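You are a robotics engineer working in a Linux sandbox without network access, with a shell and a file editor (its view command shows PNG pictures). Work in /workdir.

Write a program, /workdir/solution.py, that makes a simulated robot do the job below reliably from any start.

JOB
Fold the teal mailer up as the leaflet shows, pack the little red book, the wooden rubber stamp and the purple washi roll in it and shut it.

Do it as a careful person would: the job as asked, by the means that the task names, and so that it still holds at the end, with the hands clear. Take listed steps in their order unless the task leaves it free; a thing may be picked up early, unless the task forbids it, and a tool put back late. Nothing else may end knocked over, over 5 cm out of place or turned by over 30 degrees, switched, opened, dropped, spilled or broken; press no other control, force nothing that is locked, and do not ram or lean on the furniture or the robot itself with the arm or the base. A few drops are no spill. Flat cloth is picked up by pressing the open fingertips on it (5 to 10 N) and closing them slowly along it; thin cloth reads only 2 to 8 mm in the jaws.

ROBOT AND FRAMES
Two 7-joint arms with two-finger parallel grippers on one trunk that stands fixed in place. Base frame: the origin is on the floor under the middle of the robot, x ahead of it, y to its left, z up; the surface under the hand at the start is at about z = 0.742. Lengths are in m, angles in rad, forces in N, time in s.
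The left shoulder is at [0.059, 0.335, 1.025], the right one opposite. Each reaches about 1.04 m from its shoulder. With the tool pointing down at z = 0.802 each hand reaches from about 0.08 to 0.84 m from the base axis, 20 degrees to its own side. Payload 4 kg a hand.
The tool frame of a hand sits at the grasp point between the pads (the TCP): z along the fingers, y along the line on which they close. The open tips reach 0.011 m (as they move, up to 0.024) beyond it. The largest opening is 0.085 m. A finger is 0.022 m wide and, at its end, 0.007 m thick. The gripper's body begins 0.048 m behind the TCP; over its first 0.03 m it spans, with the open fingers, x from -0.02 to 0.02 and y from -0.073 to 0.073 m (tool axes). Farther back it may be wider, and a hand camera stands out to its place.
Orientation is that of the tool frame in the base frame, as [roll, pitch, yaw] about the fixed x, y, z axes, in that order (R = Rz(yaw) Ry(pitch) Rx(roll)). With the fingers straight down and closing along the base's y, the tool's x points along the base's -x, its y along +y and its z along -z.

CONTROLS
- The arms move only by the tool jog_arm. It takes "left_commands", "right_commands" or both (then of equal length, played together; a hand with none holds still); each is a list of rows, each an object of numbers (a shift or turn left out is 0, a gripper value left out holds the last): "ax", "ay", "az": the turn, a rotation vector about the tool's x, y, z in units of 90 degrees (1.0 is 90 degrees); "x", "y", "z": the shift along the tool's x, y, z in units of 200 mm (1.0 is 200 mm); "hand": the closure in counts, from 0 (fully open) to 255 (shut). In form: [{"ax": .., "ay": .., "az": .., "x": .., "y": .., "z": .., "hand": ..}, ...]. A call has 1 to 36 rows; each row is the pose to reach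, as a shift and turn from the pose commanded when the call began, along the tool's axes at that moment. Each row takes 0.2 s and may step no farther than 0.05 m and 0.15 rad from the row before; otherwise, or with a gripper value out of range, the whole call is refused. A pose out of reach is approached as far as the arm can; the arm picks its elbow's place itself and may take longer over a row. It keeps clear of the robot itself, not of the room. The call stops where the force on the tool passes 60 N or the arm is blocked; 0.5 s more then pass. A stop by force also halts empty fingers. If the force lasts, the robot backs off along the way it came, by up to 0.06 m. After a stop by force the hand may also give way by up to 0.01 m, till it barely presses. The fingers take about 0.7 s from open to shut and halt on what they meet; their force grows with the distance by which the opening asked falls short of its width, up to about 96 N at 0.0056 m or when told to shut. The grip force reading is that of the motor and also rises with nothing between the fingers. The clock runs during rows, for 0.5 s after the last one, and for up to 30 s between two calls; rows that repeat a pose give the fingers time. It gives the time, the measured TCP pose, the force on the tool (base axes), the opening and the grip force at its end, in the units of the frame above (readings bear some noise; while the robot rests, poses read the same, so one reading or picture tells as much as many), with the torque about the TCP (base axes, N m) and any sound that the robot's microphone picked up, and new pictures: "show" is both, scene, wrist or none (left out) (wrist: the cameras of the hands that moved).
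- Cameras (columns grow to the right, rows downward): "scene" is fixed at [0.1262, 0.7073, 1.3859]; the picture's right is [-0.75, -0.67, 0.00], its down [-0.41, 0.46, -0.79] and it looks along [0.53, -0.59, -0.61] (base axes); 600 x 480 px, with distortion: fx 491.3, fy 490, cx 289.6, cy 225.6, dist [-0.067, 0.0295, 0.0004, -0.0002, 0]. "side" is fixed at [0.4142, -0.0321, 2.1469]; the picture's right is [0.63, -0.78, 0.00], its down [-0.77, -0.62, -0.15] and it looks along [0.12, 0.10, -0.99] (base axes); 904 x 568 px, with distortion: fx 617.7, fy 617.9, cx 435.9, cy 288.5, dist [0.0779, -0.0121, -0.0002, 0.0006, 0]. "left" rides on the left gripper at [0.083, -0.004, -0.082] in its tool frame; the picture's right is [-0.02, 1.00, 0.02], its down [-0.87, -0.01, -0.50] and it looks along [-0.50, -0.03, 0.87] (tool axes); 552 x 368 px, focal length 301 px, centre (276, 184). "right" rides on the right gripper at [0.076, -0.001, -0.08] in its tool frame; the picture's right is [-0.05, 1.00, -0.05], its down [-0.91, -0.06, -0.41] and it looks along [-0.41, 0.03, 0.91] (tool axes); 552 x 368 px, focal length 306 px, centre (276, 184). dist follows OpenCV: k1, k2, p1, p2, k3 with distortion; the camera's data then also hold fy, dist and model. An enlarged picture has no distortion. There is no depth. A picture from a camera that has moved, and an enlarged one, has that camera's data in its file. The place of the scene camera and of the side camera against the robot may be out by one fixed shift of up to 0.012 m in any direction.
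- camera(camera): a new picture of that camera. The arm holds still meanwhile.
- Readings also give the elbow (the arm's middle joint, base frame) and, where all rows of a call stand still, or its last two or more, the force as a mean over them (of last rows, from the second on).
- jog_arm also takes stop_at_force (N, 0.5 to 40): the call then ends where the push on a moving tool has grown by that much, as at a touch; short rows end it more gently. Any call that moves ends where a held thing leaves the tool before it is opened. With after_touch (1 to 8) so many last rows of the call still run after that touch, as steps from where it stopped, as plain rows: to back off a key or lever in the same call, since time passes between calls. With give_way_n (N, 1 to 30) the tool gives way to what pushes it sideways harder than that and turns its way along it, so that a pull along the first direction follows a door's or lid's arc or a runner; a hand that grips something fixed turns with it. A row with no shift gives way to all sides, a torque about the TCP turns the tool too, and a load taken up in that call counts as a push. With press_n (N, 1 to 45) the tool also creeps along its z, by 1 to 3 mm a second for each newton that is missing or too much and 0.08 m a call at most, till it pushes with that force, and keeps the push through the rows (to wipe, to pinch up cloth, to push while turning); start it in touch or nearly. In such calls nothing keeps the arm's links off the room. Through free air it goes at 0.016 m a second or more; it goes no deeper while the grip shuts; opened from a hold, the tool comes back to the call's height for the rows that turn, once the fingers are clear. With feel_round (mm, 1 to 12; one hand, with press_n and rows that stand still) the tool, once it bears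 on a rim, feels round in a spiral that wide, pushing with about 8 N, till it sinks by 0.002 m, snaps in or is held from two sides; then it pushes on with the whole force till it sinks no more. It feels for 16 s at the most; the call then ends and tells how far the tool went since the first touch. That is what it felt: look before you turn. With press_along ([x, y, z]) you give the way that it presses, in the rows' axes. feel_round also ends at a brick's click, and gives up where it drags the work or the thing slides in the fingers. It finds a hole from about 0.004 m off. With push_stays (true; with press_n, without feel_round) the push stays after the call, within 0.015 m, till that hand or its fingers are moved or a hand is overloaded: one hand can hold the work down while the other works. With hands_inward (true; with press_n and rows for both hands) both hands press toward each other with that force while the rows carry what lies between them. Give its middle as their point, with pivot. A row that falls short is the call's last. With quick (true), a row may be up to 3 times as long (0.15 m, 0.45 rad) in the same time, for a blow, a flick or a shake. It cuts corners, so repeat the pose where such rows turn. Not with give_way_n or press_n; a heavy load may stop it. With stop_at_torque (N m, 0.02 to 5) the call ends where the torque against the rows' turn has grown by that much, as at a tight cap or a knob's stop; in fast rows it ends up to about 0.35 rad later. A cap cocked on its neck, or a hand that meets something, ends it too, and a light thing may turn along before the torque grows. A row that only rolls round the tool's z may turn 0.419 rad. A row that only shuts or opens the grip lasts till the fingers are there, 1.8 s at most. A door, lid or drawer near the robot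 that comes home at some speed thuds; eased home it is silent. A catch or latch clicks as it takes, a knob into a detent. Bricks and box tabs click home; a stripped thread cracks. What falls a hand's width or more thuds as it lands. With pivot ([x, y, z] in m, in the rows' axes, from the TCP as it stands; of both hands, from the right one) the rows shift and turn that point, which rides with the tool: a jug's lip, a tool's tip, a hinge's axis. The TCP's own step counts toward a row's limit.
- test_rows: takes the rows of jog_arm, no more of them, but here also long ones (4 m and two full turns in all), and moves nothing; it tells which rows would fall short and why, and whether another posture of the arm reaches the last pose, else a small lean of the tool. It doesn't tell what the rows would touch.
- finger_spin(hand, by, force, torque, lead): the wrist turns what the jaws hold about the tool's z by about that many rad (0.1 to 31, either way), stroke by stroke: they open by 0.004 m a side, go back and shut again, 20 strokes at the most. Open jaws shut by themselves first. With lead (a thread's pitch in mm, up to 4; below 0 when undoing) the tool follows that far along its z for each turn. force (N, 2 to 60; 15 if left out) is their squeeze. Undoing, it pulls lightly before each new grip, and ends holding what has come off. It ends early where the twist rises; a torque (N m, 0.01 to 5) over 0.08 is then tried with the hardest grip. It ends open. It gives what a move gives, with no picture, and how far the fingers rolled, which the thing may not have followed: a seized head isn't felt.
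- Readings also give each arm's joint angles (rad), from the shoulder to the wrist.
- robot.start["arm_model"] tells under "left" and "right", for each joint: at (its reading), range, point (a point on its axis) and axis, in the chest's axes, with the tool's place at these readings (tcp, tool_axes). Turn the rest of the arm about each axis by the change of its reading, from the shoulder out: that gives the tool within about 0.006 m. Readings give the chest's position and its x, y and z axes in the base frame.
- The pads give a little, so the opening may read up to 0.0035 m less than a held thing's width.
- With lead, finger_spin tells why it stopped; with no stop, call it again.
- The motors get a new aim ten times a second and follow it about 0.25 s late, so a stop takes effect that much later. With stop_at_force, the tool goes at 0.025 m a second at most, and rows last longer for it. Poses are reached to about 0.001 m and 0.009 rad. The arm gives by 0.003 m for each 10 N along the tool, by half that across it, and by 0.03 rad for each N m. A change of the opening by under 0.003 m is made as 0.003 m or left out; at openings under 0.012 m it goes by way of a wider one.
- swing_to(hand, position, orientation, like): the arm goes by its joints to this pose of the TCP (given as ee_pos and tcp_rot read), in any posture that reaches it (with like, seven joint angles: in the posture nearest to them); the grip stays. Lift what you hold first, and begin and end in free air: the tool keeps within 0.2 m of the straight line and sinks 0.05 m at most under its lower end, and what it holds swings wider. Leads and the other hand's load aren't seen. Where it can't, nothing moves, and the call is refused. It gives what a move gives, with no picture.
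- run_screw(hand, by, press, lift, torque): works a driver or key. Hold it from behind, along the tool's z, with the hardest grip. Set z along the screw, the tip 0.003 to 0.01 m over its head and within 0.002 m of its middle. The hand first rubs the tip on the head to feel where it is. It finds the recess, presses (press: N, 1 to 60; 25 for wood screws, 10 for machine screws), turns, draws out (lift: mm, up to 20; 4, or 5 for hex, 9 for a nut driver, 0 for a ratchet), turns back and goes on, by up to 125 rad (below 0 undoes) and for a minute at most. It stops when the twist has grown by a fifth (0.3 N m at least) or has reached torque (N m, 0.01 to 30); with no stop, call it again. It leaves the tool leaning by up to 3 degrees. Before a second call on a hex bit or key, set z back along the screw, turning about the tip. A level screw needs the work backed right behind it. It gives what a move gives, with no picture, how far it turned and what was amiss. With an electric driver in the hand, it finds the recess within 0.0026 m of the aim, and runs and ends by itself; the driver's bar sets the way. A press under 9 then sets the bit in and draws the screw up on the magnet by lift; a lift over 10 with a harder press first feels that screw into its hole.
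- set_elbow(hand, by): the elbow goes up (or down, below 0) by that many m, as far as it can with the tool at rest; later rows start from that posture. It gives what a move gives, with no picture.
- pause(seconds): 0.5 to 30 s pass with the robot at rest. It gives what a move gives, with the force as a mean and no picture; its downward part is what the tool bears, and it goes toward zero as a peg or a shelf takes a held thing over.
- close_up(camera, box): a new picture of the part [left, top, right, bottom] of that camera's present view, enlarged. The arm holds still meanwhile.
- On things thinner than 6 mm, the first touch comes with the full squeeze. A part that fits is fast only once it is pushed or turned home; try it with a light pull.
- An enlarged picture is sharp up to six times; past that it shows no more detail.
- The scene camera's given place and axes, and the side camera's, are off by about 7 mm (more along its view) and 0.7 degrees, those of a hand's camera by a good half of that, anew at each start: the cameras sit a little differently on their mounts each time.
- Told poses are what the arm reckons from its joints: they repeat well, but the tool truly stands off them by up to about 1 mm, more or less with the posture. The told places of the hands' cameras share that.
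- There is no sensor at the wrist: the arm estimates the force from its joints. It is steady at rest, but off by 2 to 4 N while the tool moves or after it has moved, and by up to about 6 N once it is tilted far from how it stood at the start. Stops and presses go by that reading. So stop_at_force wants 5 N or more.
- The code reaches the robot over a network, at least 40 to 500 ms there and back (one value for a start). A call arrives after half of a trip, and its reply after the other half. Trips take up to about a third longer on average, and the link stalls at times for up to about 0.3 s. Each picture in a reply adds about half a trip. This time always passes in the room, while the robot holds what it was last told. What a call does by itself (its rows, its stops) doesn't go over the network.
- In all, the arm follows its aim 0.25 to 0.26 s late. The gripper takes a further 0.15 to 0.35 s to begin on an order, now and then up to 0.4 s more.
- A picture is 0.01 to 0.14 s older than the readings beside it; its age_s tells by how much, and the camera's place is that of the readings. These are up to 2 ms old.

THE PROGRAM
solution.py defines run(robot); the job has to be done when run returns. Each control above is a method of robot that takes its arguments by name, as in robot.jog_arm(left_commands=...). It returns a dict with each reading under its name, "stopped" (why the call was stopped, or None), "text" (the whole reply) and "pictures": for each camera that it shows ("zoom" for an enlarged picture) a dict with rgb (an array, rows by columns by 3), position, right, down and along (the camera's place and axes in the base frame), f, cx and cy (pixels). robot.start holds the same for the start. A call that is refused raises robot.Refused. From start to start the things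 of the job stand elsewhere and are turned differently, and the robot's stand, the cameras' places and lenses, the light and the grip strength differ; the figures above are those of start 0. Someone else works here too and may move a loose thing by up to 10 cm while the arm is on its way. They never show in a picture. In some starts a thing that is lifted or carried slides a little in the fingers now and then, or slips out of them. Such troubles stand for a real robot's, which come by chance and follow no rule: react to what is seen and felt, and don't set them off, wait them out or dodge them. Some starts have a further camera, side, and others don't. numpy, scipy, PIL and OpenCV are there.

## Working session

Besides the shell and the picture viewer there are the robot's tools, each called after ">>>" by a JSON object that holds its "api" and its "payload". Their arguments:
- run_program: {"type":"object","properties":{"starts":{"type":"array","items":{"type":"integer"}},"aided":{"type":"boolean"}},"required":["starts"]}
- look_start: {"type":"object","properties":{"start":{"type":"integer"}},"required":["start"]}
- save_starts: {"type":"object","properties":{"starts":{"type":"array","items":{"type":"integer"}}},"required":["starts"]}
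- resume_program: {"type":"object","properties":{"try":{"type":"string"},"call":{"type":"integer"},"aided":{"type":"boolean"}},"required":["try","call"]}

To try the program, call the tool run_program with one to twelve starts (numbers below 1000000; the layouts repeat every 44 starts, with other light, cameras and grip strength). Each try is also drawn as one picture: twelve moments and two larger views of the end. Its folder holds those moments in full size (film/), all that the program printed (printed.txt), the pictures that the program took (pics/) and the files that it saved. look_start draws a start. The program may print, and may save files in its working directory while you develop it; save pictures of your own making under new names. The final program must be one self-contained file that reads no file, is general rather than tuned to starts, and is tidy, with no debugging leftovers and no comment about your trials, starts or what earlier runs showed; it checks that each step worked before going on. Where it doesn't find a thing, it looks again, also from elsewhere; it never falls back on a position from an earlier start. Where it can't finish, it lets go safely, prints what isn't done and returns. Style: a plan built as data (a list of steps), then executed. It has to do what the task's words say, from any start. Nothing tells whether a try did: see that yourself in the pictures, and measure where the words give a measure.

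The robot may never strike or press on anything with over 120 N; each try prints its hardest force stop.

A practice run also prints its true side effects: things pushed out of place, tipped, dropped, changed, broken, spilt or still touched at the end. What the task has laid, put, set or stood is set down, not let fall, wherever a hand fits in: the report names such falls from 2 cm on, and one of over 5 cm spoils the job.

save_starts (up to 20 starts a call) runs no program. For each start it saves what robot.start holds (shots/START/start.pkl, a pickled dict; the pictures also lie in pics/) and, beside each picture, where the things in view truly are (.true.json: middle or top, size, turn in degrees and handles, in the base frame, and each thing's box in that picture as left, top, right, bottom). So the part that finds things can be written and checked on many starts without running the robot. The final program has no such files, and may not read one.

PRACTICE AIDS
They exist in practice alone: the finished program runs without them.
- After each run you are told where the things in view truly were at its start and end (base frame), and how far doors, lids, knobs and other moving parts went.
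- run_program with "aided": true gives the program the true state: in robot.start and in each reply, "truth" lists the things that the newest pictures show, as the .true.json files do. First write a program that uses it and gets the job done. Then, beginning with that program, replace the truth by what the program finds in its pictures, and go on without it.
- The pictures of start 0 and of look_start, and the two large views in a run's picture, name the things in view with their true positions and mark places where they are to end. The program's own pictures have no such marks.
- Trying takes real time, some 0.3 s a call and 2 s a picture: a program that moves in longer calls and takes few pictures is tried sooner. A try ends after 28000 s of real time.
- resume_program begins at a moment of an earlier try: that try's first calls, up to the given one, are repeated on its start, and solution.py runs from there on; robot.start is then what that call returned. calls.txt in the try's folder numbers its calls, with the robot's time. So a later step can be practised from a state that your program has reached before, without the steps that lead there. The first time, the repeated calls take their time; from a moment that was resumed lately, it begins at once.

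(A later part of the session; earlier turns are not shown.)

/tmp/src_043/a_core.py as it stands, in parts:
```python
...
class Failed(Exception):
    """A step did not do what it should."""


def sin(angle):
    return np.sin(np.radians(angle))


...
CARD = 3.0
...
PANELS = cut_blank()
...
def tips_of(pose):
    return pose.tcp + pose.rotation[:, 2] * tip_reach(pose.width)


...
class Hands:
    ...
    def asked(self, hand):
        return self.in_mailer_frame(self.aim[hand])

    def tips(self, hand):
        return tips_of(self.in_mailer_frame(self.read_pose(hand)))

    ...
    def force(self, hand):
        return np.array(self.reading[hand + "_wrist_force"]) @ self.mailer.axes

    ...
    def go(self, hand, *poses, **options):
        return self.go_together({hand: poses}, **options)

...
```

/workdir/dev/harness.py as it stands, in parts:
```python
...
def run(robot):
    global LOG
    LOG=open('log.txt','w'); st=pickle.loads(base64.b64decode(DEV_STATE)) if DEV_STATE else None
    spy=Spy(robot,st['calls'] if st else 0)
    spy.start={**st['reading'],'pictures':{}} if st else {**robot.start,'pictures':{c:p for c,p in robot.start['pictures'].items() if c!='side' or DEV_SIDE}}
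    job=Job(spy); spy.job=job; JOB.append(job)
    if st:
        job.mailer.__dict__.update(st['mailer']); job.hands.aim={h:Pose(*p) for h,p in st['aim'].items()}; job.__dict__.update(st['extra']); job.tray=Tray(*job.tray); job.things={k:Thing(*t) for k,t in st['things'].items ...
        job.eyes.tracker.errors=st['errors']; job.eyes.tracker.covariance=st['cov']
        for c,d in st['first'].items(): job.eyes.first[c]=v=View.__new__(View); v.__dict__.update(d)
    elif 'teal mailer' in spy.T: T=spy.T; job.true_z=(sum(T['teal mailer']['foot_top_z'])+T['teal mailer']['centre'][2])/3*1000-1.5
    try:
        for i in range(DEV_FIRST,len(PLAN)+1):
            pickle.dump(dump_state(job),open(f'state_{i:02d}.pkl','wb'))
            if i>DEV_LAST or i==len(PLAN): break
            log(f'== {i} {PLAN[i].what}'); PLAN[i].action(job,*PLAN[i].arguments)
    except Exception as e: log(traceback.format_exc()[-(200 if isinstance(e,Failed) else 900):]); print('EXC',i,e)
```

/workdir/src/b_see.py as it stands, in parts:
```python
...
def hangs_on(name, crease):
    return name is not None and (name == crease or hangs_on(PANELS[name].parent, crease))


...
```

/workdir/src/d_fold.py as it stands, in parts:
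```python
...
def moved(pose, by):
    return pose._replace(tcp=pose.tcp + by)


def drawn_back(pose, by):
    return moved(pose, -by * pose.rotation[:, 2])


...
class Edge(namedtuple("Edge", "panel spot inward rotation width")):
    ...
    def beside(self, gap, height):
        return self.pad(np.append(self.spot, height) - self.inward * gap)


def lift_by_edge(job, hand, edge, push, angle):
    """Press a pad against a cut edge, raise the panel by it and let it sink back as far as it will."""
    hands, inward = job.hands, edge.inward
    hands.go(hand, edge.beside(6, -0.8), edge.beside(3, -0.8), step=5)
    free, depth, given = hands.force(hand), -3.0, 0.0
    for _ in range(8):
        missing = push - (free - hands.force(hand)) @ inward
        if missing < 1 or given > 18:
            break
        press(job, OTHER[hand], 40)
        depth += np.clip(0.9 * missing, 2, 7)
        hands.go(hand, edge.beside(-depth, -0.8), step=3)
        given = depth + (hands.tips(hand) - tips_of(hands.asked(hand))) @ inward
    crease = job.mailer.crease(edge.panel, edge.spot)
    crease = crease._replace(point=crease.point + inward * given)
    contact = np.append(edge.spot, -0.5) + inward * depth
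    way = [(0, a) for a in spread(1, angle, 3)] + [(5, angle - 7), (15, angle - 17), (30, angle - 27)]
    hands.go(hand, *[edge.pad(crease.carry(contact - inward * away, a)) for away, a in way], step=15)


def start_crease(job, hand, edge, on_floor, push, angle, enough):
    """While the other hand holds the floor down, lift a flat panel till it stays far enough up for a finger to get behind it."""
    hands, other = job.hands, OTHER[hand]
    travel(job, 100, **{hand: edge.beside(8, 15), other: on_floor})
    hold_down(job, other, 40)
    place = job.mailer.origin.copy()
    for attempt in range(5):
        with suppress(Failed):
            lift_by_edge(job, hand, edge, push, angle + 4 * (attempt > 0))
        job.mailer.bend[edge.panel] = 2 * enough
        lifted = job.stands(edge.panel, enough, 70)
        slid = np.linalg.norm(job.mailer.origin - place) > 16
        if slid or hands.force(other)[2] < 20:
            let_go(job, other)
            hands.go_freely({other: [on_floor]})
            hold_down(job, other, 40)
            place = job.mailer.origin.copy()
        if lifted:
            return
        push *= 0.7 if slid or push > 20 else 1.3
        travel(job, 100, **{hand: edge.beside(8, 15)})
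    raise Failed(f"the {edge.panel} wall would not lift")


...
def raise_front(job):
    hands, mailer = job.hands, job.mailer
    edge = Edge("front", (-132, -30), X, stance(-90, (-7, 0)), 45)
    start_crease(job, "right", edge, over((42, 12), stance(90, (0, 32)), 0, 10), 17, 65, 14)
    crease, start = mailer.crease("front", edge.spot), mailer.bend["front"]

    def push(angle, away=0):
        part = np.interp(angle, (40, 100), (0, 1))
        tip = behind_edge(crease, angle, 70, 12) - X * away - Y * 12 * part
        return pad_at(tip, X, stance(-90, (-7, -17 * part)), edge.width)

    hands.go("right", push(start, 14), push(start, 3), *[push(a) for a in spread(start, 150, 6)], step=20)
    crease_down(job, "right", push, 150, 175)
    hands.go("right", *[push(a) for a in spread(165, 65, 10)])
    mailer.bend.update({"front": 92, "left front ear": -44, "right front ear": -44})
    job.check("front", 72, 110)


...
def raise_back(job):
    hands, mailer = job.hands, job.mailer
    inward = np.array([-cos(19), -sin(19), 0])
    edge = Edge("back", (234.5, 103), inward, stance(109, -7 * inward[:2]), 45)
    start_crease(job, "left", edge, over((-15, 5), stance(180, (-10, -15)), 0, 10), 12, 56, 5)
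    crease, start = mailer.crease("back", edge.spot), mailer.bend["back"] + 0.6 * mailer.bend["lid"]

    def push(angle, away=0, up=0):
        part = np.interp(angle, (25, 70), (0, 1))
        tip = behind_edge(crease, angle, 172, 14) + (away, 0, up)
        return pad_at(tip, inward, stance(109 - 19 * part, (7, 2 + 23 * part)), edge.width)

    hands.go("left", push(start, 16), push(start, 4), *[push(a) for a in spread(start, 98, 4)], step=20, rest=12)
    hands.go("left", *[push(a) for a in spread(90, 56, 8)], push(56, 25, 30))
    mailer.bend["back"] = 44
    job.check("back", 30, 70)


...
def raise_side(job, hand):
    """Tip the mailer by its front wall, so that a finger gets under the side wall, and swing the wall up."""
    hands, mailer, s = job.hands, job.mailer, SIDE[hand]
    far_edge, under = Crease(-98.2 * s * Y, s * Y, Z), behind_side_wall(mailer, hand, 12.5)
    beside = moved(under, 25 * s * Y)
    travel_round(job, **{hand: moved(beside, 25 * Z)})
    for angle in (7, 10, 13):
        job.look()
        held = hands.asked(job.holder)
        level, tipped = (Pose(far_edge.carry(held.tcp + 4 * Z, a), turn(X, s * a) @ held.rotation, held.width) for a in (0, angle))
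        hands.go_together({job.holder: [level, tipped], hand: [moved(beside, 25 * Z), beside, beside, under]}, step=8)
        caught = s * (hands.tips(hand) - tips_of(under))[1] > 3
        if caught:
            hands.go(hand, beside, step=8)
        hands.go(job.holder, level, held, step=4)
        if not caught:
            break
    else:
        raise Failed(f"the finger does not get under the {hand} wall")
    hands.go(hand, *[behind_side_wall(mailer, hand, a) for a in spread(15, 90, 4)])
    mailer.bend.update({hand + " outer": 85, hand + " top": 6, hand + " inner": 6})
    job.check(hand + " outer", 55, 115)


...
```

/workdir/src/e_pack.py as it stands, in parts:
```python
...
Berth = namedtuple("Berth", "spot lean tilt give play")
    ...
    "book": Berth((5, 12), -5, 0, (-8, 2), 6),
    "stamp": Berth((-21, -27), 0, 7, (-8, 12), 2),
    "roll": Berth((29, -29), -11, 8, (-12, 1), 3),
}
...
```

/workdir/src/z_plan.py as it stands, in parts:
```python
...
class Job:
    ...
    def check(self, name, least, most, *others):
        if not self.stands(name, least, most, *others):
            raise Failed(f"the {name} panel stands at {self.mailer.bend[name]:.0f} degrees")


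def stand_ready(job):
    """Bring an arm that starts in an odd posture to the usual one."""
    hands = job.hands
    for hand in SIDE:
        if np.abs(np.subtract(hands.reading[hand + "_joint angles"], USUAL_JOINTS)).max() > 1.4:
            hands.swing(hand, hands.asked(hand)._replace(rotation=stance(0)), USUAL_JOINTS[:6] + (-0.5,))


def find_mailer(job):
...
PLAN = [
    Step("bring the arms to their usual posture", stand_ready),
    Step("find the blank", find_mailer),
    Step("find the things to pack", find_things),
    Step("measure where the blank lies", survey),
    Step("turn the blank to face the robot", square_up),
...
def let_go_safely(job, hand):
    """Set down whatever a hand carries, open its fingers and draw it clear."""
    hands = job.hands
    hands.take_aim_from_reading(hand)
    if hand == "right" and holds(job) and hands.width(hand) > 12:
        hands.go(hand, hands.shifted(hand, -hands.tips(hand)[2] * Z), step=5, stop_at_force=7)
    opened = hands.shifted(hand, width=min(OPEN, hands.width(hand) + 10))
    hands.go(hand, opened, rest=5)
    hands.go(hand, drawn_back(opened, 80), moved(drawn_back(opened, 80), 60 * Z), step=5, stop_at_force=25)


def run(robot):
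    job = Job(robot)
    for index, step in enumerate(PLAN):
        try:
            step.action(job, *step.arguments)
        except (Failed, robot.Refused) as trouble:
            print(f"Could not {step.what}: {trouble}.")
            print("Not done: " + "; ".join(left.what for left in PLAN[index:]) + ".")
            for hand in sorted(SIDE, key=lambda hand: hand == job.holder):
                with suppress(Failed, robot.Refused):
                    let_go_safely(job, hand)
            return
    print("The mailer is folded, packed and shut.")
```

View /tmp/a.png

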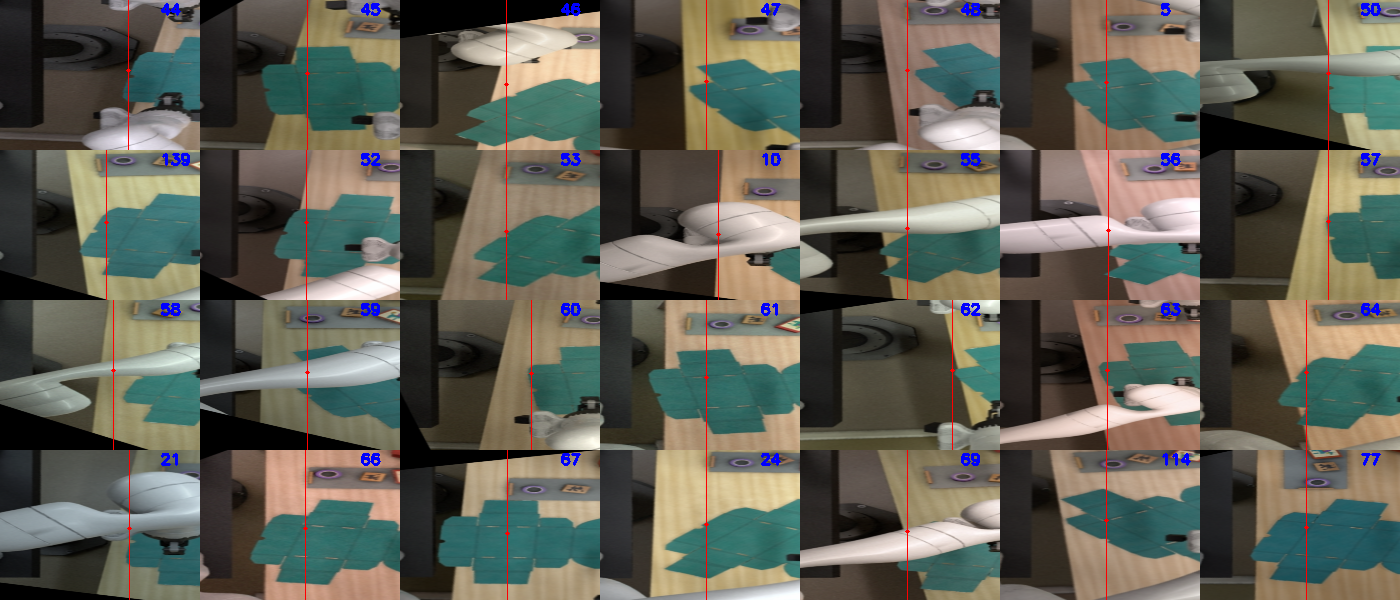

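```bash
cd /workdir; python3 - <<'E'
def sub(f,a,b):
    s=open(f).read(); assert s.count(a)==1,(f,a,s.count(a)); open(f,'w').write(s.replace(a,b))
sub('src/a_core.py','''    """A step did not do what it should."""
''','''    """A step did not do what it should."""


class Missed(Failed):
    """A wall did not come up with the finger. The step can be begun again."""
''')
sub('src/d_fold.py','''def lift_by_edge(job, hand, edge, push, angle):
    """Press a pad against a cut edge, raise the panel by it and let it sink back as far as it will."""
    hands, inward = job.hands, edge.inward
    hands.go(hand, edge.beside(6, -0.8), edge.beside(3, -0.8), step=5)
    free, depth, given = hands.force(hand), -3.0, 0.0
''','''def lift_by_edge(job, hand, edge, push, angle, stays):
    """Press a pad against a cut edge, raise the panel by it and let it sink back as far as it will.

    The pad sinks only once it is at the card, so that it cannot catch on the edge of the table.
    """
    hands, inward = job.hands, edge.inward
    hands.go(hand, edge.beside(6, 1.4), edge.beside(4, 1.4), *[edge.beside(0.5, height) for height in (1.4, 1.4, -0.8)], step=5)
    free, depth, given = hands.force(hand), -0.5, 0.0
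''')
sub('src/d_fold.py','''        given = depth + (hands.tips(hand) - tips_of(hands.asked(hand))) @ inward
    crease = job.mailer.crease(edge.panel, edge.spot)
''','''        held_off = hands.tips(hand) - tips_of(hands.asked(hand))
        if held_off[2] > CARD:
            raise Failed("the pad rode up on the card")
        given = depth + held_off @ inward
    job.mailer.bend[edge.panel] = stays
    crease = job.mailer.crease(edge.panel, edge.spot)
''')
sub('src/d_fold.py','''            lift_by_edge(job, hand, edge, push, angle + 4 * (attempt > 0))
        job.mailer.bend[edge.panel] = 2 * enough
''','''            lift_by_edge(job, hand, edge, push, angle + 4 * (attempt > 0), 2 * enough)
''')
sub('src/d_fold.py','0, 10), 17, 65, 14)','0, 10), 18.5, 65, 14)')
sub('src/d_fold.py','0, 10), 12, 56, 5)','0, 10), 13.5, 56, 5)')
sub('src/d_fold.py','job.check("front", 72, 110)','job.check_raised("front", 72, 110)')
sub('src/d_fold.py','job.check("back", 30, 70)','job.check_raised("back", 30, 70)')
sub('src/d_fold.py','job.check(hand + " outer", 55, 115)','job.check_raised(hand + " outer", 55, 115)')
sub('src/z_plan.py','''degrees")


def stand_ready''','''degrees")

    def check_raised(self, name, least, most):
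        """Check a wall that has been raised from flat."""
        self.check(name, -90, most)
        if self.mailer.bend[name] < least:
            self.mailer.bend.update({other: 0.0 for other in PANELS if other != name and hangs_on(other, name)})
            raise Missed(f"the {name} wall stays down")


def stand_ready''')
sub('src/z_plan.py','''    hands.go(hand, drawn_back(opened, 80), moved(''','''    hands.go(hand, drawn_back(opened, 20), step=5)
    hands.go(hand, drawn_back(opened, 80), moved(''')
sub('src/z_plan.py','''def run(robot):
''','''def carry_out(job, step):
    for _ in range(2):
        with suppress(Missed):
            return step.action(job, *step.arguments)
    return step.action(job, *step.arguments)


def run(robot):
''')
sub('src/z_plan.py','''            step.action(job, *step.arguments)
        except''','''            carry_out(job, step)
        except''')
sub('dev/harness.py','PLAN[i].action(job,*PLAN[i].arguments)','carry_out(job,PLAN[i])')
E
for f in $(ls runs/04[3-9]*/log.txt runs/05*/log.txt); do awk -v f=$f '/^== /{p=($2==7)} p&&/lift_by_edge/{s=s" |"; for(i=1;i<=NF;i++) if($i~/^e\(/) s=s" "$i" "$(i+2)" "$(i+3)" "$(i+5)} p&&/LOOK/&&/back/{s=s" L:"$(NF-1)" "$NF} END{if(s) print f,s}' $f | sed 's/runs.//; s/.log.txt//' | cut -c1-200; done | tail -22
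for f in $(ls runs/04[3-9]*/log.txt runs/05*/log.txt); do echo $f $(grep -o 'stamp([^)]*)' $f | tail -2) $(grep -o 'roll([^)]*)' $f | tail -2) $(grep SEAT $f | tail -1); done | grep SEAT | sed 's/runs.//; s/.log.txt//'
```

```text
043_start53  | e(-0.5 1.4) F(2 4) | e(2.3 1.3) F(5 3) | e(8.1 2.6) F(14 1) | e(-0.6 -0.0) F(-1 2) | e(-0.1 1.4) F(1 4) | e(0.3 2.6) F(2 7) | e(7.5 4.4) F(13 4) | e(10.5 5.5) F(16 3) | e(8.9 -83.8) F(-
043_start55  | e(0.1 1.6) F(2 1) | e(2.8 1.7) F(7 1) | e(7.3 3.2) F(15 -0) | e(-0.7 0.4) F(-1 1) | e(0.4 1.8) F(2 2) | e(2.0 1.7) F(3 1) | e(7.5 3.8) F(10 -0) | e(12.2 5.9) F(19 2) | e(-0.0 0.4) F(1 1
043_start56  | e(-0.2 1.3) F(-2 5) | e(2.9 1.0) F(6 2) | e(6.8 1.4) F(11 0) | e(-0.5 -0.4) F(-1 1) L:back=6[3] lid=2[7] L:back=41[38] lid=6[12]
043_start57  | e(-0.1 1.4) F(2 2) | e(3.2 1.2) F(7 -1) | e(8.2 2.2) F(17 -2) | e(0.3 -0.5) F(0 0) | e(1.8 1.4) F(5 3) | e(2.9 1.3) F(9 -0) | e(8.8 2.6) F(16 -1) | e(12.0 3.5) F(21 -1) | e(0.1 -1.0) F(
045_start45  | e(0.3 1.8) F(3 3) | e(3.6 1.5) F(8 1) | e(8.2 2.7) F(15 0) | e(-0.9 -0.1) F(0 1) L:back=3[-0] lid=4[9] | e(0.7 1.8) F(1 3) | e(3.2 1.6) F(7 3) | e(8.5 2.7) F(15 3) | e(9.9 3.3) F(16 3) 
045_start48  | e(0.7 1.8) F(1 3) | e(2.4 1.5) F(4 1) | e(7.9 3.6) F(14 -1) | e(-1.1 0.2) F(0 -1) L:back=4[-0] lid=2[8] | e(1.4 1.7) F(1 3) | e(2.4 1.7) F(3 2) | e(8.4 2.8) F(11 1) | e(12.1 4.3) F(17 0
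045_start51  | e(0.7 1.6) F(3 4) | e(3.3 1.6) F(9 -0) | e(7.3 2.5) F(13 -1) | e(8.7 3.2) F(15 -2) | e(0.0 0.0) F(-1 0) L:back=3[-0] lid=3[8] | e(0.2 1.8) F(3 3) | e(2.8 1.6) F(6 2) | e(8.5 2.9) F(15 1
045_start58  | e(0.3 1.3) F(2 2) | e(2.8 1.3) F(5 1) | e(8.4 2.7) F(13 -1) | e(-0.2 -0.1) F(-1 -2) | e(0.4 1.3) F(0 -0) | e(2.7 1.4) F(4 -1) | e(7.8 2.9) F(12 -1) | e(10.3 3.0) F(15 -1) | e(-0.6 -0.5)
045_start59  | e(0.3 1.6) F(3 4) | e(3.2 1.4) F(8 2) | e(8.3 2.8) F(15 0) | e(-0.3 -0.8) F(-2 1) | e(0.2 1.6) F(2 4) | e(3.1 1.4) F(5 3) | e(8.5 3.1) F(12 2) | e(11.3 4.2) F(17 3) | e(-0.4 -0.4) F(-2 
045_start60  | e(0.8 2.1) F(3 2) | e(3.0 1.7) F(6 0) | e(8.0 2.5) F(14 -2) | e(0.2 0.6) F(1 -0) | e(0.4 1.9) F(2 2) | e(2.5 1.7) F(7 1) | e(8.3 2.8) F(3 0) | e(6.9 4.0) F(14 1) e(1.6 26.4) F(-12 38) |
045_start61  | e(-0.2 2.0) F(1 3) | e(2.7 1.8) F(7 2) | e(7.6 2.9) F(15 0) | e(-0.5 0.5) F(0 1) L:back=4[-0] lid=3[9] | e(0.1 2.0) F(3 3) | e(2.4 1.9) F(8 3) | e(8.5 3.9) F(16 2) | e(10.7 4.9) F(18 2)
045_start62  | e(-0.7 0.9) F(-2 3) | e(2.3 0.8) F(4 2) | e(7.5 1.4) F(15 -0) | e(-0.5 -1.1) F(-1 -1) | e(1.0 1.0) F(1 3) | e(2.0 0.9) F(3 2) | e(8.1 3.1) F(14 3) | e(9.8 3.6) F(18 2) | e(-0.3 -1.2) F(
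045_start63  | e(0.3 1.7) F(1 4) | e(2.9 1.6) F(5 3) | e(7.7 2.6) F(14 1) | e(-0.6 0.0) F(0 1) | e(0.5 1.7) F(0 4) | e(2.7 1.6) F(4 3) | e(7.8 3.5) F(1 0) | e(6.7 2.5) F(10 1) e(1.9 24.4) F(-12 39) | 
045_start64  | e(0.3 1.7) F(2 4) | e(2.2 1.5) F(6 2) | e(7.6 2.8) F(13 0) | e(-0.7 -0.0) F(-1 0) | e(1.0 1.6) F(2 4) | e(3.1 1.9) F(7 2) | e(8.4 3.3) F(15 0) | e(9.5 3.8) F(15 1) | e(11.1 4.0) F(18 1)
045_start66  | e(0.3 1.4) F(3 4) | e(3.8 1.2) F(7 4) | e(9.2 1.4) F(14 0) | e(0.5 -0.8) F(1 1) | e(2.5 1.6) F(3 6) | e(3.6 1.3) F(4 3) | e(8.9 2.1) F(12 1) | e(13.5 4.5) F(19 1) | e(1.5 0.1) F(0 1) L:
045_start67  | e(0.5 1.7) F(2 2) | e(2.9 1.5) F(9 0) | e(6.6 1.7) F(15 -1) | e(-0.2 0.4) F(1 0) L:back=5[2] lid=4[9] L:back=39[37] lid=9[14]
049_start26  | e(0.7 1.8) F(1 3) | e(2.7 1.9) F(6 1) | e(6.3 1.6) F(12 0) | e(-0.7 -0.1) F(-1 -0) L:back=6[3] lid=3[8] L:back=40[38] lid=8[12]
049_start33  | e(0.4 1.6) F(2 1) | e(2.8 1.4) F(4 2) | e(8.6 2.8) F(15 1) | e(0.2 0.6) F(1 0) L:back=4[-0] lid=3[8] | e(1.1 1.7) F(3 2) | e(2.6 1.6) F(3 2) | e(8.2 3.3) F(14 0) | e(11.8 4.4) F(18 2) |
049_start70  | e(-0.1 1.6) F(2 3) | e(3.7 1.7) F(8 -0) | e(8.0 2.3) F(14 0) | e(-0.4 0.2) F(-3 -0) | e(1.6 2.1) F(2 3) | e(3.1 1.9) F(8 0) | e(8.6 2.7) F(15 0) | e(10.5 4.3) F(18 0) | e(-0.2 -0.6) F(-
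049_start77  | e(0.6 1.4) F(1 2) | e(3.1 1.5) F(5 0) | e(8.6 2.6) F(15 -0) | e(-0.8 -0.5) F(-1 1) L:back=3[-0] lid=3[7] | e(0.8 1.6) F(2 1) | e(2.9 1.3) F(8 1) | e(8.5 3.1) F(15 1) | e(10.4 4.3) F(17 
052_start114  | e(0.3 1.7) F(-1 3) | e(2.9 1.7) F(5 0) | e(6.4 1.5) F(9 -2) | e(6.1 1.8) F(11 -3) | e(-0.5 0.2) F(-2 -1) | e(0.4 1.7) F(0 1) | e(2.5 1.9) F(3 1) | e(7.0 2.5) F(11 -2) | e(7.6 2.1) F(14
052_start139  | e(0.1 1.9) F(1 -1) | e(3.2 1.7) F(5 -3) | e(9.0 3.5) F(15 -3) | e(-0.3 0.5) F(-2 -4) L:back=4[-0] lid=3[9] | e(2.1 1.8) F(2 1) | e(3.1 1.9) F(5 -1) | e(8.8 2.6) F(12 -0) | e(12.9 4.1) 
043_start44 stamp(-21 -26 110 -90) stamp(-21 -27 11 -90) roll(-15 -29 110 -45) roll(30 -30 10 -45) SEAT 0.80 scale - 0 (0.6 0.5 2.7) tilt 8
043_start45 stamp(-21 -23 113 -90) stamp(-21 -28 12 -90) roll(-18 -29 112 -48) roll(27 -30 12 -48) SEAT 0.82 scale - 0 (-3.0 1.2 5.6) tilt 8
043_start46 stamp(-21 -27 11 -90) stamp(-24 -28 11 90) roll(-17 -29 112 -63) roll(26 -30 11 -64) SEAT 0.79 scale - 0 (-1.8 0.6 4.9) tilt 8
043_start47 stamp(-20 -27 12 -90) stamp(-23 -27 12 -90) roll(26 -30 12 47) roll(23 -30 12 47) SEAT 0.78 scale - 0 (-3.0 0.5 2.8) tilt 8
043_start48 stamp(-21 -27 11 -90) stamp(-24 -27 11 -90) roll(27 -30 10 55) roll(24 -30 11 55) SEAT 0.72 scale - 0 (-3.5 0.3 4.9) tilt 8
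043_start50 stamp(-22 -27 112 -90) stamp(-21 -28 12 -90) roll(-20 -29 113 28) roll(24 -30 12 28) SEAT 0.76 scale - 0 (-3.9 1.2 5.3) tilt 8
043_start51 stamp(-21 -28 112 90) stamp(-21 -27 11 90) roll(-17 -29 111 39) roll(28 -30 11 40) SEAT 0.84 scale - 0 (-1.6 0.7 4.1) tilt 8
043_start52 stamp(-21 -27 11 90) stamp(-24 -28 11 90) roll(22 -33 19 46) roll(26 -34 11 45) SEAT 0.73 scale - 0 (-2.8 0.9 3.7) tilt 8
043_start53 stamp(-21 -25 112 90) stamp(-21 -27 12 -89) roll(-18 -29 112 -22) roll(27 -29 11 -22) SEAT 0.80 scale - 0 (-3.2 0.7 4.4) tilt 8
043_start55 stamp(-22 -29 12 -90) stamp(-27 -28 12 90) roll(-18 -30 112 10) roll(26 -30 11 11) SEAT 0.78 scale - 0 (-2.0 0.4 4.8) tilt 8
043_start56 stamp(-21 -29 113 -90) stamp(-21 -28 12 -90) roll(-15 -31 111 -24) roll(29 -31 11 -24) SEAT 0.84 scale - 0 (0.4 -0.0 3.7) tilt 8
043_start57 stamp(-21 -27 11 89) stamp(-24 -27 11 90) roll(-18 -29 111 -19) roll(27 -30 11 -19) SEAT 0.76 scale - 0 (-2.3 1.1 4.6) tilt 8
045_start45 stamp(-22 -27 12 89) stamp(-27 -27 12 90) roll(24 -31 12 -47) roll(28 -31 12 -46) SEAT 0.81 scale - 0 (-2.1 1.7 5.3) tilt 8
045_start48 stamp(-22 -28 11 -90) stamp(-25 -26 11 -90) roll(-19 -29 111 51) roll(25 -30 10 51) SEAT 0.72 scale - 0 (-3.5 0.8 4.5) tilt 8
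045_start51 stamp(-22 -27 11 90) stamp(-25 -26 11 90) roll(-17 -28 112 39) roll(28 -30 11 40) SEAT 0.83 scale - 0 (-1.3 0.5 4.7) tilt 8
045_start58 stamp(-22 -27 112 90) stamp(-22 -27 12 90) roll(-18 -29 113 40) roll(26 -29 12 41) SEAT 0.79 scale - 0 (-2.8 0.8 5.8) tilt 8
045_start59 stamp(-23 -27 12 90) stamp(-27 -28 12 90) roll(27 -29 11 -67) roll(24 -28 11 -67) SEAT 0.79 scale - 0 (-2.9 0.6 5.2) tilt 8
045_start60 stamp(-22 -27 12 90) stamp(-26 -27 12 89) roll(-17 -29 112 -46) roll(28 -30 12 -45) SEAT 0.77 scale - 0 (-0.6 0.4 4.0) tilt 8
045_start61 stamp(-22 -26 111 -90) stamp(-23 -28 12 -90) roll(-19 -30 112 14) roll(25 -30 12 15) SEAT 0.85 scale - 0 (-3.1 0.6 4.6) tilt 8
045_start62 stamp(-21 -28 12 -90) stamp(-24 -28 12 -90) roll(-16 -30 111 35) roll(29 -30 11 36) SEAT 0.75 scale - 0 (-0.3 0.5 3.7) tilt 8
045_start63 stamp(-21 -27 12 -90) stamp(-25 -27 12 90) roll(-17 -30 113 26) roll(28 -30 11 26) SEAT 0.74 scale - 0 (-2.8 1.6 4.9) tilt 8
045_start64 stamp(-22 -28 12 -90) stamp(-26 -27 12 90) roll(26 -30 12 33) roll(23 -31 12 32) SEAT 0.78 scale - 0 (-3.1 0.7 5.9) tilt 8
045_start66 stamp(-21 -27 12 89) stamp(-25 -27 12 90) roll(-19 -29 111 33) roll(26 -29 12 34) SEAT 0.82 scale - 0 (-3.8 0.3 3.5) tilt 8
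045_start67 stamp(-21 -28 12 90) stamp(-26 -29 12 89) roll(-17 -29 112 -17) roll(27 -31 11 -17) SEAT 0.78 scale - 0 (-1.0 -0.3 5.3) tilt 8
049_start26 stamp(-24 -28 111 -90) stamp(-21 -27 11 -90) roll(-18 -29 111 9) roll(17 -28 21 7) SEAT 0.82 scale - 0 (-3.8 1.0 4.8) tilt 8
049_start33 stamp(-21 -26 11 -90) stamp(-24 -27 11 90) roll(-16 -29 111 -10) roll(28 -29 11 -9) SEAT 0.71 scale - 0 (-0.6 -0.4 4.5) tilt 8
049_start70 stamp(-21 -26 111 90) stamp(-21 -28 11 90) roll(-17 -30 112 9) roll(27 -31 11 10) SEAT 0.84 scale - 0 (-2.8 -0.1 5.5) tilt 8
049_start77 stamp(-21 -28 113 90) stamp(-21 -28 11 90) roll(-20 -30 113 -9) roll(26 -31 11 -15) SEAT 0.71 scale - 0 (-3.3 0.6 5.9) tilt 8
050_start26 stamp(-21 -27 11 -90) stamp(-24 -28 11 -90) roll(24 -29 11 9) roll(26 -32 11 10) SEAT 0.83 scale - 0 (-2.4 1.4 5.7) tilt 8
052_start114 stamp(-20 -26 11 90) stamp(-24 -27 11 -90) roll(-19 -28 113 14) roll(22 -31 19 11) SEAT 0.83 scale - 0 (-1.9 0.8 5.3) tilt 8
052_start139 stamp(-21 -25 112 -90) stamp(-21 -26 11 -90) roll(-17 -28 112 39) roll(27 -29 11 40) SEAT 0.81 scale - 0 (-1.2 1.1 5.2) tilt 8
```

```bash
cd /workdir; python3 - <<'E'
def sub(f,a,b):
    s=open(f).read(); assert s.count(a)==1,(f,a,s.count(a)); open(f,'w').write(s.replace(a,b))
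sub('src/d_fold.py','''        held_off = hands.tips(hand) - tips_of(hands.asked(hand))
        if held_off[2] > CARD:
            raise Failed("the pad rode up on the card")
        given = depth + held_off @ inward
''','''        given = depth + (hands.tips(hand) - tips_of(hands.asked(hand))) @ inward
    if (free - hands.force(hand)) @ inward < 7:
        raise Failed("the pad does not bear on the edge")
''')
sub('src/e_pack.py','Berth((-21, -27), 0, 7, (-8, 12), 2)','Berth((-23, -27), 0, 7, (-6, 14), 2)')
sub('src/e_pack.py','Berth((29, -29), -11, 8, (-12, 1), 3)','Berth((30, -29), -11, 8, (-13, 0), 4)')
E
SIDE=1 dev/b2
```

```text
(no output)
```

>>> {"api": "run_program", "payload": {"starts": [69,113,54,65,106,132,138,144,158,72,75,49], "aided": true}}

```text
start 69: the program ran to its end; ended at 764 s after 410 calls; force stops 0; side effects: none; picture: runs/053_start69/film.png
truly, at the start (base frame, m): teal mailer middle [0.446, 0.297, 0.744], turned -77.0 degrees; little red book middle [0.575, -0.17, 0.757], turned -45.0 degrees; teal mailer inside top [0.45, 0.297, 0.746], turned -77.0 degrees; wooden rubber stamp middle [0.504, -0.123, 0.757], turned 11.0 degrees; purple washi roll middle [0.427, -0.131, 0.757], turned -33.0 degrees; teal mailer back wall middle [0.539, 0.318, 0.744], turned to -0.0 degrees (shut 90.0, open 0.0); teal mailer right outer wall middle [0.475, 0.165, 0.744], turned to -0.0 degrees (shut 90.0, open 0.0); teal mailer right back ear middle [0.564, 0.199, 0.744], turned to 0.0 degrees (shut 90.0, open 0.0); order board middle [0.502, -0.149, 0.75], turned -96.0 degrees; teal mailer front wall middle [0.353, 0.276, 0.744], turned to 0.0 degrees (shut 90.0, open 0.0); teal mailer right wall top middle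 [0.484, 0.126, 0.744], turned to 0.0 degrees (shut 90.0, open 0.0); teal mailer right front ear middle [0.381, 0.158, 0.744], turned to -0.0 degrees (shut 90.0, open 0.0); teal mailer right inner wall middle [0.493, 0.088, 0.744], turned to 0.0 degrees (shut 90.0, open 0.0); teal mailer lid middle [0.631, 0.338, 0.744], turned to -0.0 degrees (shut 90.0, open 0.0); teal mailer right lid wing middle [0.656, 0.227, 0.744], turned to 0.0 degrees (shut 90.0, open 0.0); teal mailer left back ear middle [0.511, 0.436, 0.744], turned to 0.0 degrees (shut 90.0, open 0.0)
truly, at the end (base frame, m): teal mailer middle [0.52, 0.197, 0.744], turned -91.0 degrees; little red book middle [0.529, 0.245, 0.754], turned -3.0 degrees; wooden rubber stamp middle [0.496, 0.17, 0.754], turned 89.0 degrees; purple washi roll middle [0.55, 0.166, 0.754], turned -4.0 degrees; teal mailer left wall top middle [0.522, 0.292, 0.817], turned to 89.2 degrees (shut 90.0, open 0.0); teal mailer right wall top middle [0.518, 0.102, 0.817], turned to 89.3 degrees (shut 90.0, open 0.0); teal mailer left lid wing middle [0.523, 0.282, 0.788], turned to 93.5 degrees (shut 90.0, open 0.0); teal mailer lid middle [0.52, 0.197, 0.815], turned to 91.4 degrees (shut 90.0, open 0.0); teal mailer right back ear middle [0.549, 0.101, 0.779], turned to 89.5 degrees (shut 90.0, open 0.0); teal mailer left front ear middle [0.489, 0.293, 0.78], turned to 89.7 degrees (shut 90.0, open 0.0); teal mailer left inner wall middle [0.522, 0.288, 0.782], turned to 90.3 degrees (shut 90.0, open 0.0); teal mailer left outer wall middle [0.522, 0.295, 0.781], turned to 89.6 degrees (shut 90.0, open 0.0); teal mailer right outer wall middle [0.517, 0.098, 0.781], turned to 89.6 degrees (shut 90.0, open 0.0); teal mailer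 right lid wing middle [0.519, 0.111, 0.788], turned to 93.3 degrees (shut 90.0, open 0.0); teal mailer left back ear middle [0.554, 0.291, 0.779], turned to 89.5 degrees (shut 90.0, open 0.0); teal mailer front wall middle [0.46, 0.198, 0.781], turned to 89.4 degrees (shut 90.0, open 0.0)
truly, parts that move: teal mailer back wall turns from 90 (shut) to 0 (open) degrees: -0 at the start, -0 to 154.3 on the way, 90.9 at the end; teal mailer right outer wall turns from 90 (shut) to 0 (open) degrees: -0 at the start, -0 to 90.3 on the way, 89.6 at the end; teal mailer right back ear turns from 90 (shut) to 0 (open) degrees: 0 at the start, -46.6 to 161.4 on the way, 89.5 at the end; teal mailer front wall turns from 90 (shut) to 0 (open) degrees: 0 at the start, 0 to 161.5 on the way, 89.4 at the end; teal mailer right wall top turns from 90 (shut) to 0 (open) degrees: 0 at the start, 0 to 99.3 on the way, 89.3 at the end; teal mailer right front ear turns from 90 (shut) to 0 (open) degrees: -0 at the start, -78.7 to 172 on the way, 89.5 at the end; teal mailer right inner wall turns from 90 (shut) to 0 (open) degrees: 0 at the start, 0 to 100.7 on the way, 90.2 at the end; teal mailer lid turns from 90 (shut) to 0 (open) degrees: -0 at the start, -9.4 to 91.5 on the way, 91.4 at the end

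start 113: the program ran to its end; ended at 864 s after 383 calls; force stops 0; side effects: none; picture: runs/053_start113/film.png
truly, at the start (base frame, m): teal mailer middle [0.446, 0.297, 0.744], turned -77.0 degrees; little red book middle [0.575, -0.17, 0.757], turned -45.0 degrees; teal mailer inside top [0.45, 0.297, 0.746], turned -77.0 degrees; wooden rubber stamp middle [0.504, -0.123, 0.757], turned 11.0 degrees; purple washi roll middle [0.427, -0.131, 0.757], turned -33.0 degrees; teal mailer left back ear middle [0.511, 0.436, 0.744], turned to 0.0 degrees (shut 90.0, open 0.0); teal mailer back wall middle [0.539, 0.318, 0.744], turned to -0.0 degrees (shut 90.0, open 0.0); teal mailer left lid wing middle [0.605, 0.45, 0.744], turned to 0.0 degrees (shut 90.0, open 0.0); teal mailer left outer wall middle [0.416, 0.428, 0.744], turned to -0.0 degrees (shut 90.0, open 0.0); teal mailer lid middle [0.631, 0.338, 0.744], turned to -0.0 degrees (shut 90.0, open 0.0); teal mailer left wall top middle [0.407, 0.467, 0.744], turned to 0.0 degrees (shut 90.0, open 0.0); teal mailer left inner wall middle [0.399, 0.505, 0.744], turned to 0.0 degrees (shut 90.0, open 0.0); teal mailer tuck flap middle [0.719, 0.358, 0.744], turned to -0.0 degrees (shut 90.0, open 0.0); teal mailer right back ear middle [0.564, 0.199, 0.744], turned to 0.0 degrees (shut 90.0, open 0.0); order board middle [0.502, -0.149, 0.75], turned -96.0 degrees; teal mailer left front ear middle [0.327, 0.394, 0.744], turned to -0.0 degrees (shut 90.0, open 0.0)
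truly, at the end (base frame, m): teal mailer middle [0.497, 0.199, 0.744], turned -89.0 degrees; little red book middle [0.497, 0.251, 0.754], turned -2.0 degrees; wooden rubber stamp middle [0.469, 0.171, 0.754], turned 91.0 degrees; purple washi roll middle [0.521, 0.168, 0.754], turned -2.0 degrees; teal mailer left wall top middle [0.495, 0.294, 0.818], turned to 87.3 degrees (shut 90.0, open 0.0); teal mailer right wall top middle [0.498, 0.103, 0.818], turned to 85.9 degrees (shut 90.0, open 0.0); teal mailer left lid wing middle [0.497, 0.283, 0.788], turned to 94.4 degrees (shut 90.0, open 0.0); teal mailer lid middle [0.497, 0.199, 0.815], turned to 91.5 degrees (shut 90.0, open 0.0); teal mailer left front ear middle [0.462, 0.293, 0.78], turned to 89.5 degrees (shut 90.0, open 0.0); teal mailer left inner wall middle [0.495, 0.29, 0.782], turned to 92.1 degrees (shut 90.0, open 0.0); teal mailer left outer wall middle [0.495, 0.297, 0.781], turned to 89.6 degrees (shut 90.0, open 0.0); teal mailer right outer wall middle [0.498, 0.1, 0.781], turned to 89.6 degrees (shut 90.0, open 0.0); teal mailer right lid wing middle [0.499, 0.113, 0.788], turned to 93.9 degrees (shut 90.0, open 0.0); teal mailer right inner wall middle [0.498, 0.107, 0.782], turned to 93.5 degrees (shut 90.0, open 0.0); teal mailer left back ear middle [0.527, 0.294, 0.779], turned to 89.5 degrees (shut 90.0, open 0.0); teal mailer front wall middle [0.437, 0.198, 0.781], turned to 89.4 degrees (shut 90.0, open 0.0)
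truly, parts that move: teal mailer left back ear turns from 90 (shut) to 0 (open) degrees: 0 at the start, -78.8 to 166.5 on the way, 89.5 at the end; teal mailer back wall turns from 90 (shut) to 0 (open) degrees: -0 at the start, -0 to 163.2 on the way, 90.8 at the end; teal mailer left lid wing turns from 90 (shut) to 0 (open) degrees: 0 at the start, 0 to 161.8 on the way, 94.4 at the end; teal mailer left outer wall turns from 90 (shut) to 0 (open) degrees: -0 at the start, -0 to 90.3 on the way, 89.6 at the end; teal mailer lid turns from 90 (shut) to 0 (open) degrees: -0 at the start, -26.5 to 91.5 on the way, 91.5 at the end; teal mailer left wall top turns from 90 (shut) to 0 (open) degrees: 0 at the start, 0 to 98.7 on the way, 87.3 at the end; teal mailer left inner wall turns from 90 (shut) to 0 (open) degrees: 0 at the start, 0 to 107.5 on the way, 92.1 at the end; teal mailer tuck flap turns from 90 (shut) to 0 (open) degrees: -0 at the start, -1.2 to 114.9 on the way, 88.1 at the end

start 54: the program ran to its end; ended at 724 s after 386 calls; force stops 0; side effects: none; picture: runs/053_start54/film.png
truly, at the start (base frame, m): teal mailer middle [0.549, 0.338, 0.745], turned -120.0 degrees; little red book middle [0.617, -0.069, 0.757], turned 22.0 degrees; teal mailer inside top [0.553, 0.336, 0.747], turned -120.0 degrees; wooden rubber stamp middle [0.54, -0.074, 0.758], turned -66.0 degrees; purple washi roll middle [0.43, -0.046, 0.758], turned -7.0 degrees; order board middle [0.533, -0.063, 0.751], turned -89.0 degrees; teal mailer left front ear middle [0.528, 0.49, 0.745], turned to -0.0 degrees (shut 90.0, open 0.0); teal mailer front wall middle [0.467, 0.385, 0.745], turned to 0.0 degrees (shut 90.0, open 0.0);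 teal mailer right inner wall middle [0.443, 0.152, 0.745], turned to 0.0 degrees (shut 90.0, open 0.0); teal mailer left outer wall middle [0.617, 0.455, 0.745], turned to -0.0 degrees (shut 90.0, open 0.0); teal mailer left wall top middle [0.636, 0.489, 0.745], turned to 0.0 degrees (shut 90.0, open 0.0); teal mailer right wall top middle [0.462, 0.186, 0.745], turned to 0.0 degrees (shut 90.0, open 0.0); teal mailer left inner wall middle [0.656, 0.523, 0.745], turned to 0.0 degrees (shut 90.0, open 0.0); teal mailer right front ear middle [0.407, 0.279, 0.745], turned to -0.0 degrees (shut 90.0, open 0.0); teal mailer left back ear middle [0.691, 0.396, 0.745], turned to 0.0 degrees (shut 90.0, open 0.0); teal mailer back wall middle [0.632, 0.29, 0.745], turned to -0.0 degrees (shut 90.0, open 0.0)
truly, at the end (base frame, m): teal mailer middle [0.499, 0.237, 0.745], turned -90.0 degrees; little red book middle [0.501, 0.28, 0.754], turned 180.0 degrees; teal mailer inside top [0.503, 0.237, 0.747], turned -90.0 degrees; wooden rubber stamp middle [0.472, 0.209, 0.755], turned 90.0 degrees; purple washi roll middle [0.524, 0.206, 0.755], turned 21.0 degrees; teal mailer left wall top middle [0.499, 0.332, 0.818], turned to 89.0 degrees (shut 90.0, open 0.0); teal mailer right wall top middle [0.499, 0.142, 0.818], turned to 87.8 degrees (shut 90.0, open 0.0); teal mailer left lid wing middle [0.501, 0.323, 0.789], turned to 93.1 degrees (shut 90.0, open 0.0); teal mailer lid middle [0.5, 0.237, 0.816], turned to 91.5 degrees (shut 90.0, open 0.0); teal mailer left front ear middle [0.466, 0.332, 0.781], turned to 89.5 degrees (shut 90.0, open 0.0); teal mailer right back ear middle [0.531, 0.142, 0.78], turned to 89.5 degrees (shut 90.0, open 0.0); teal mailer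 left inner wall middle [0.499, 0.328, 0.782], turned to 90.4 degrees (shut 90.0, open 0.0); teal mailer left outer wall middle [0.499, 0.336, 0.782], turned to 89.6 degrees (shut 90.0, open 0.0); teal mailer right outer wall middle [0.499, 0.139, 0.782], turned to 89.6 degrees (shut 90.0, open 0.0); teal mailer right lid wing middle [0.501, 0.151, 0.789], turned to 92.5 degrees (shut 90.0, open 0.0); teal mailer left back ear middle [0.531, 0.332, 0.78], turned to 89.5 degrees (shut 90.0, open 0.0)
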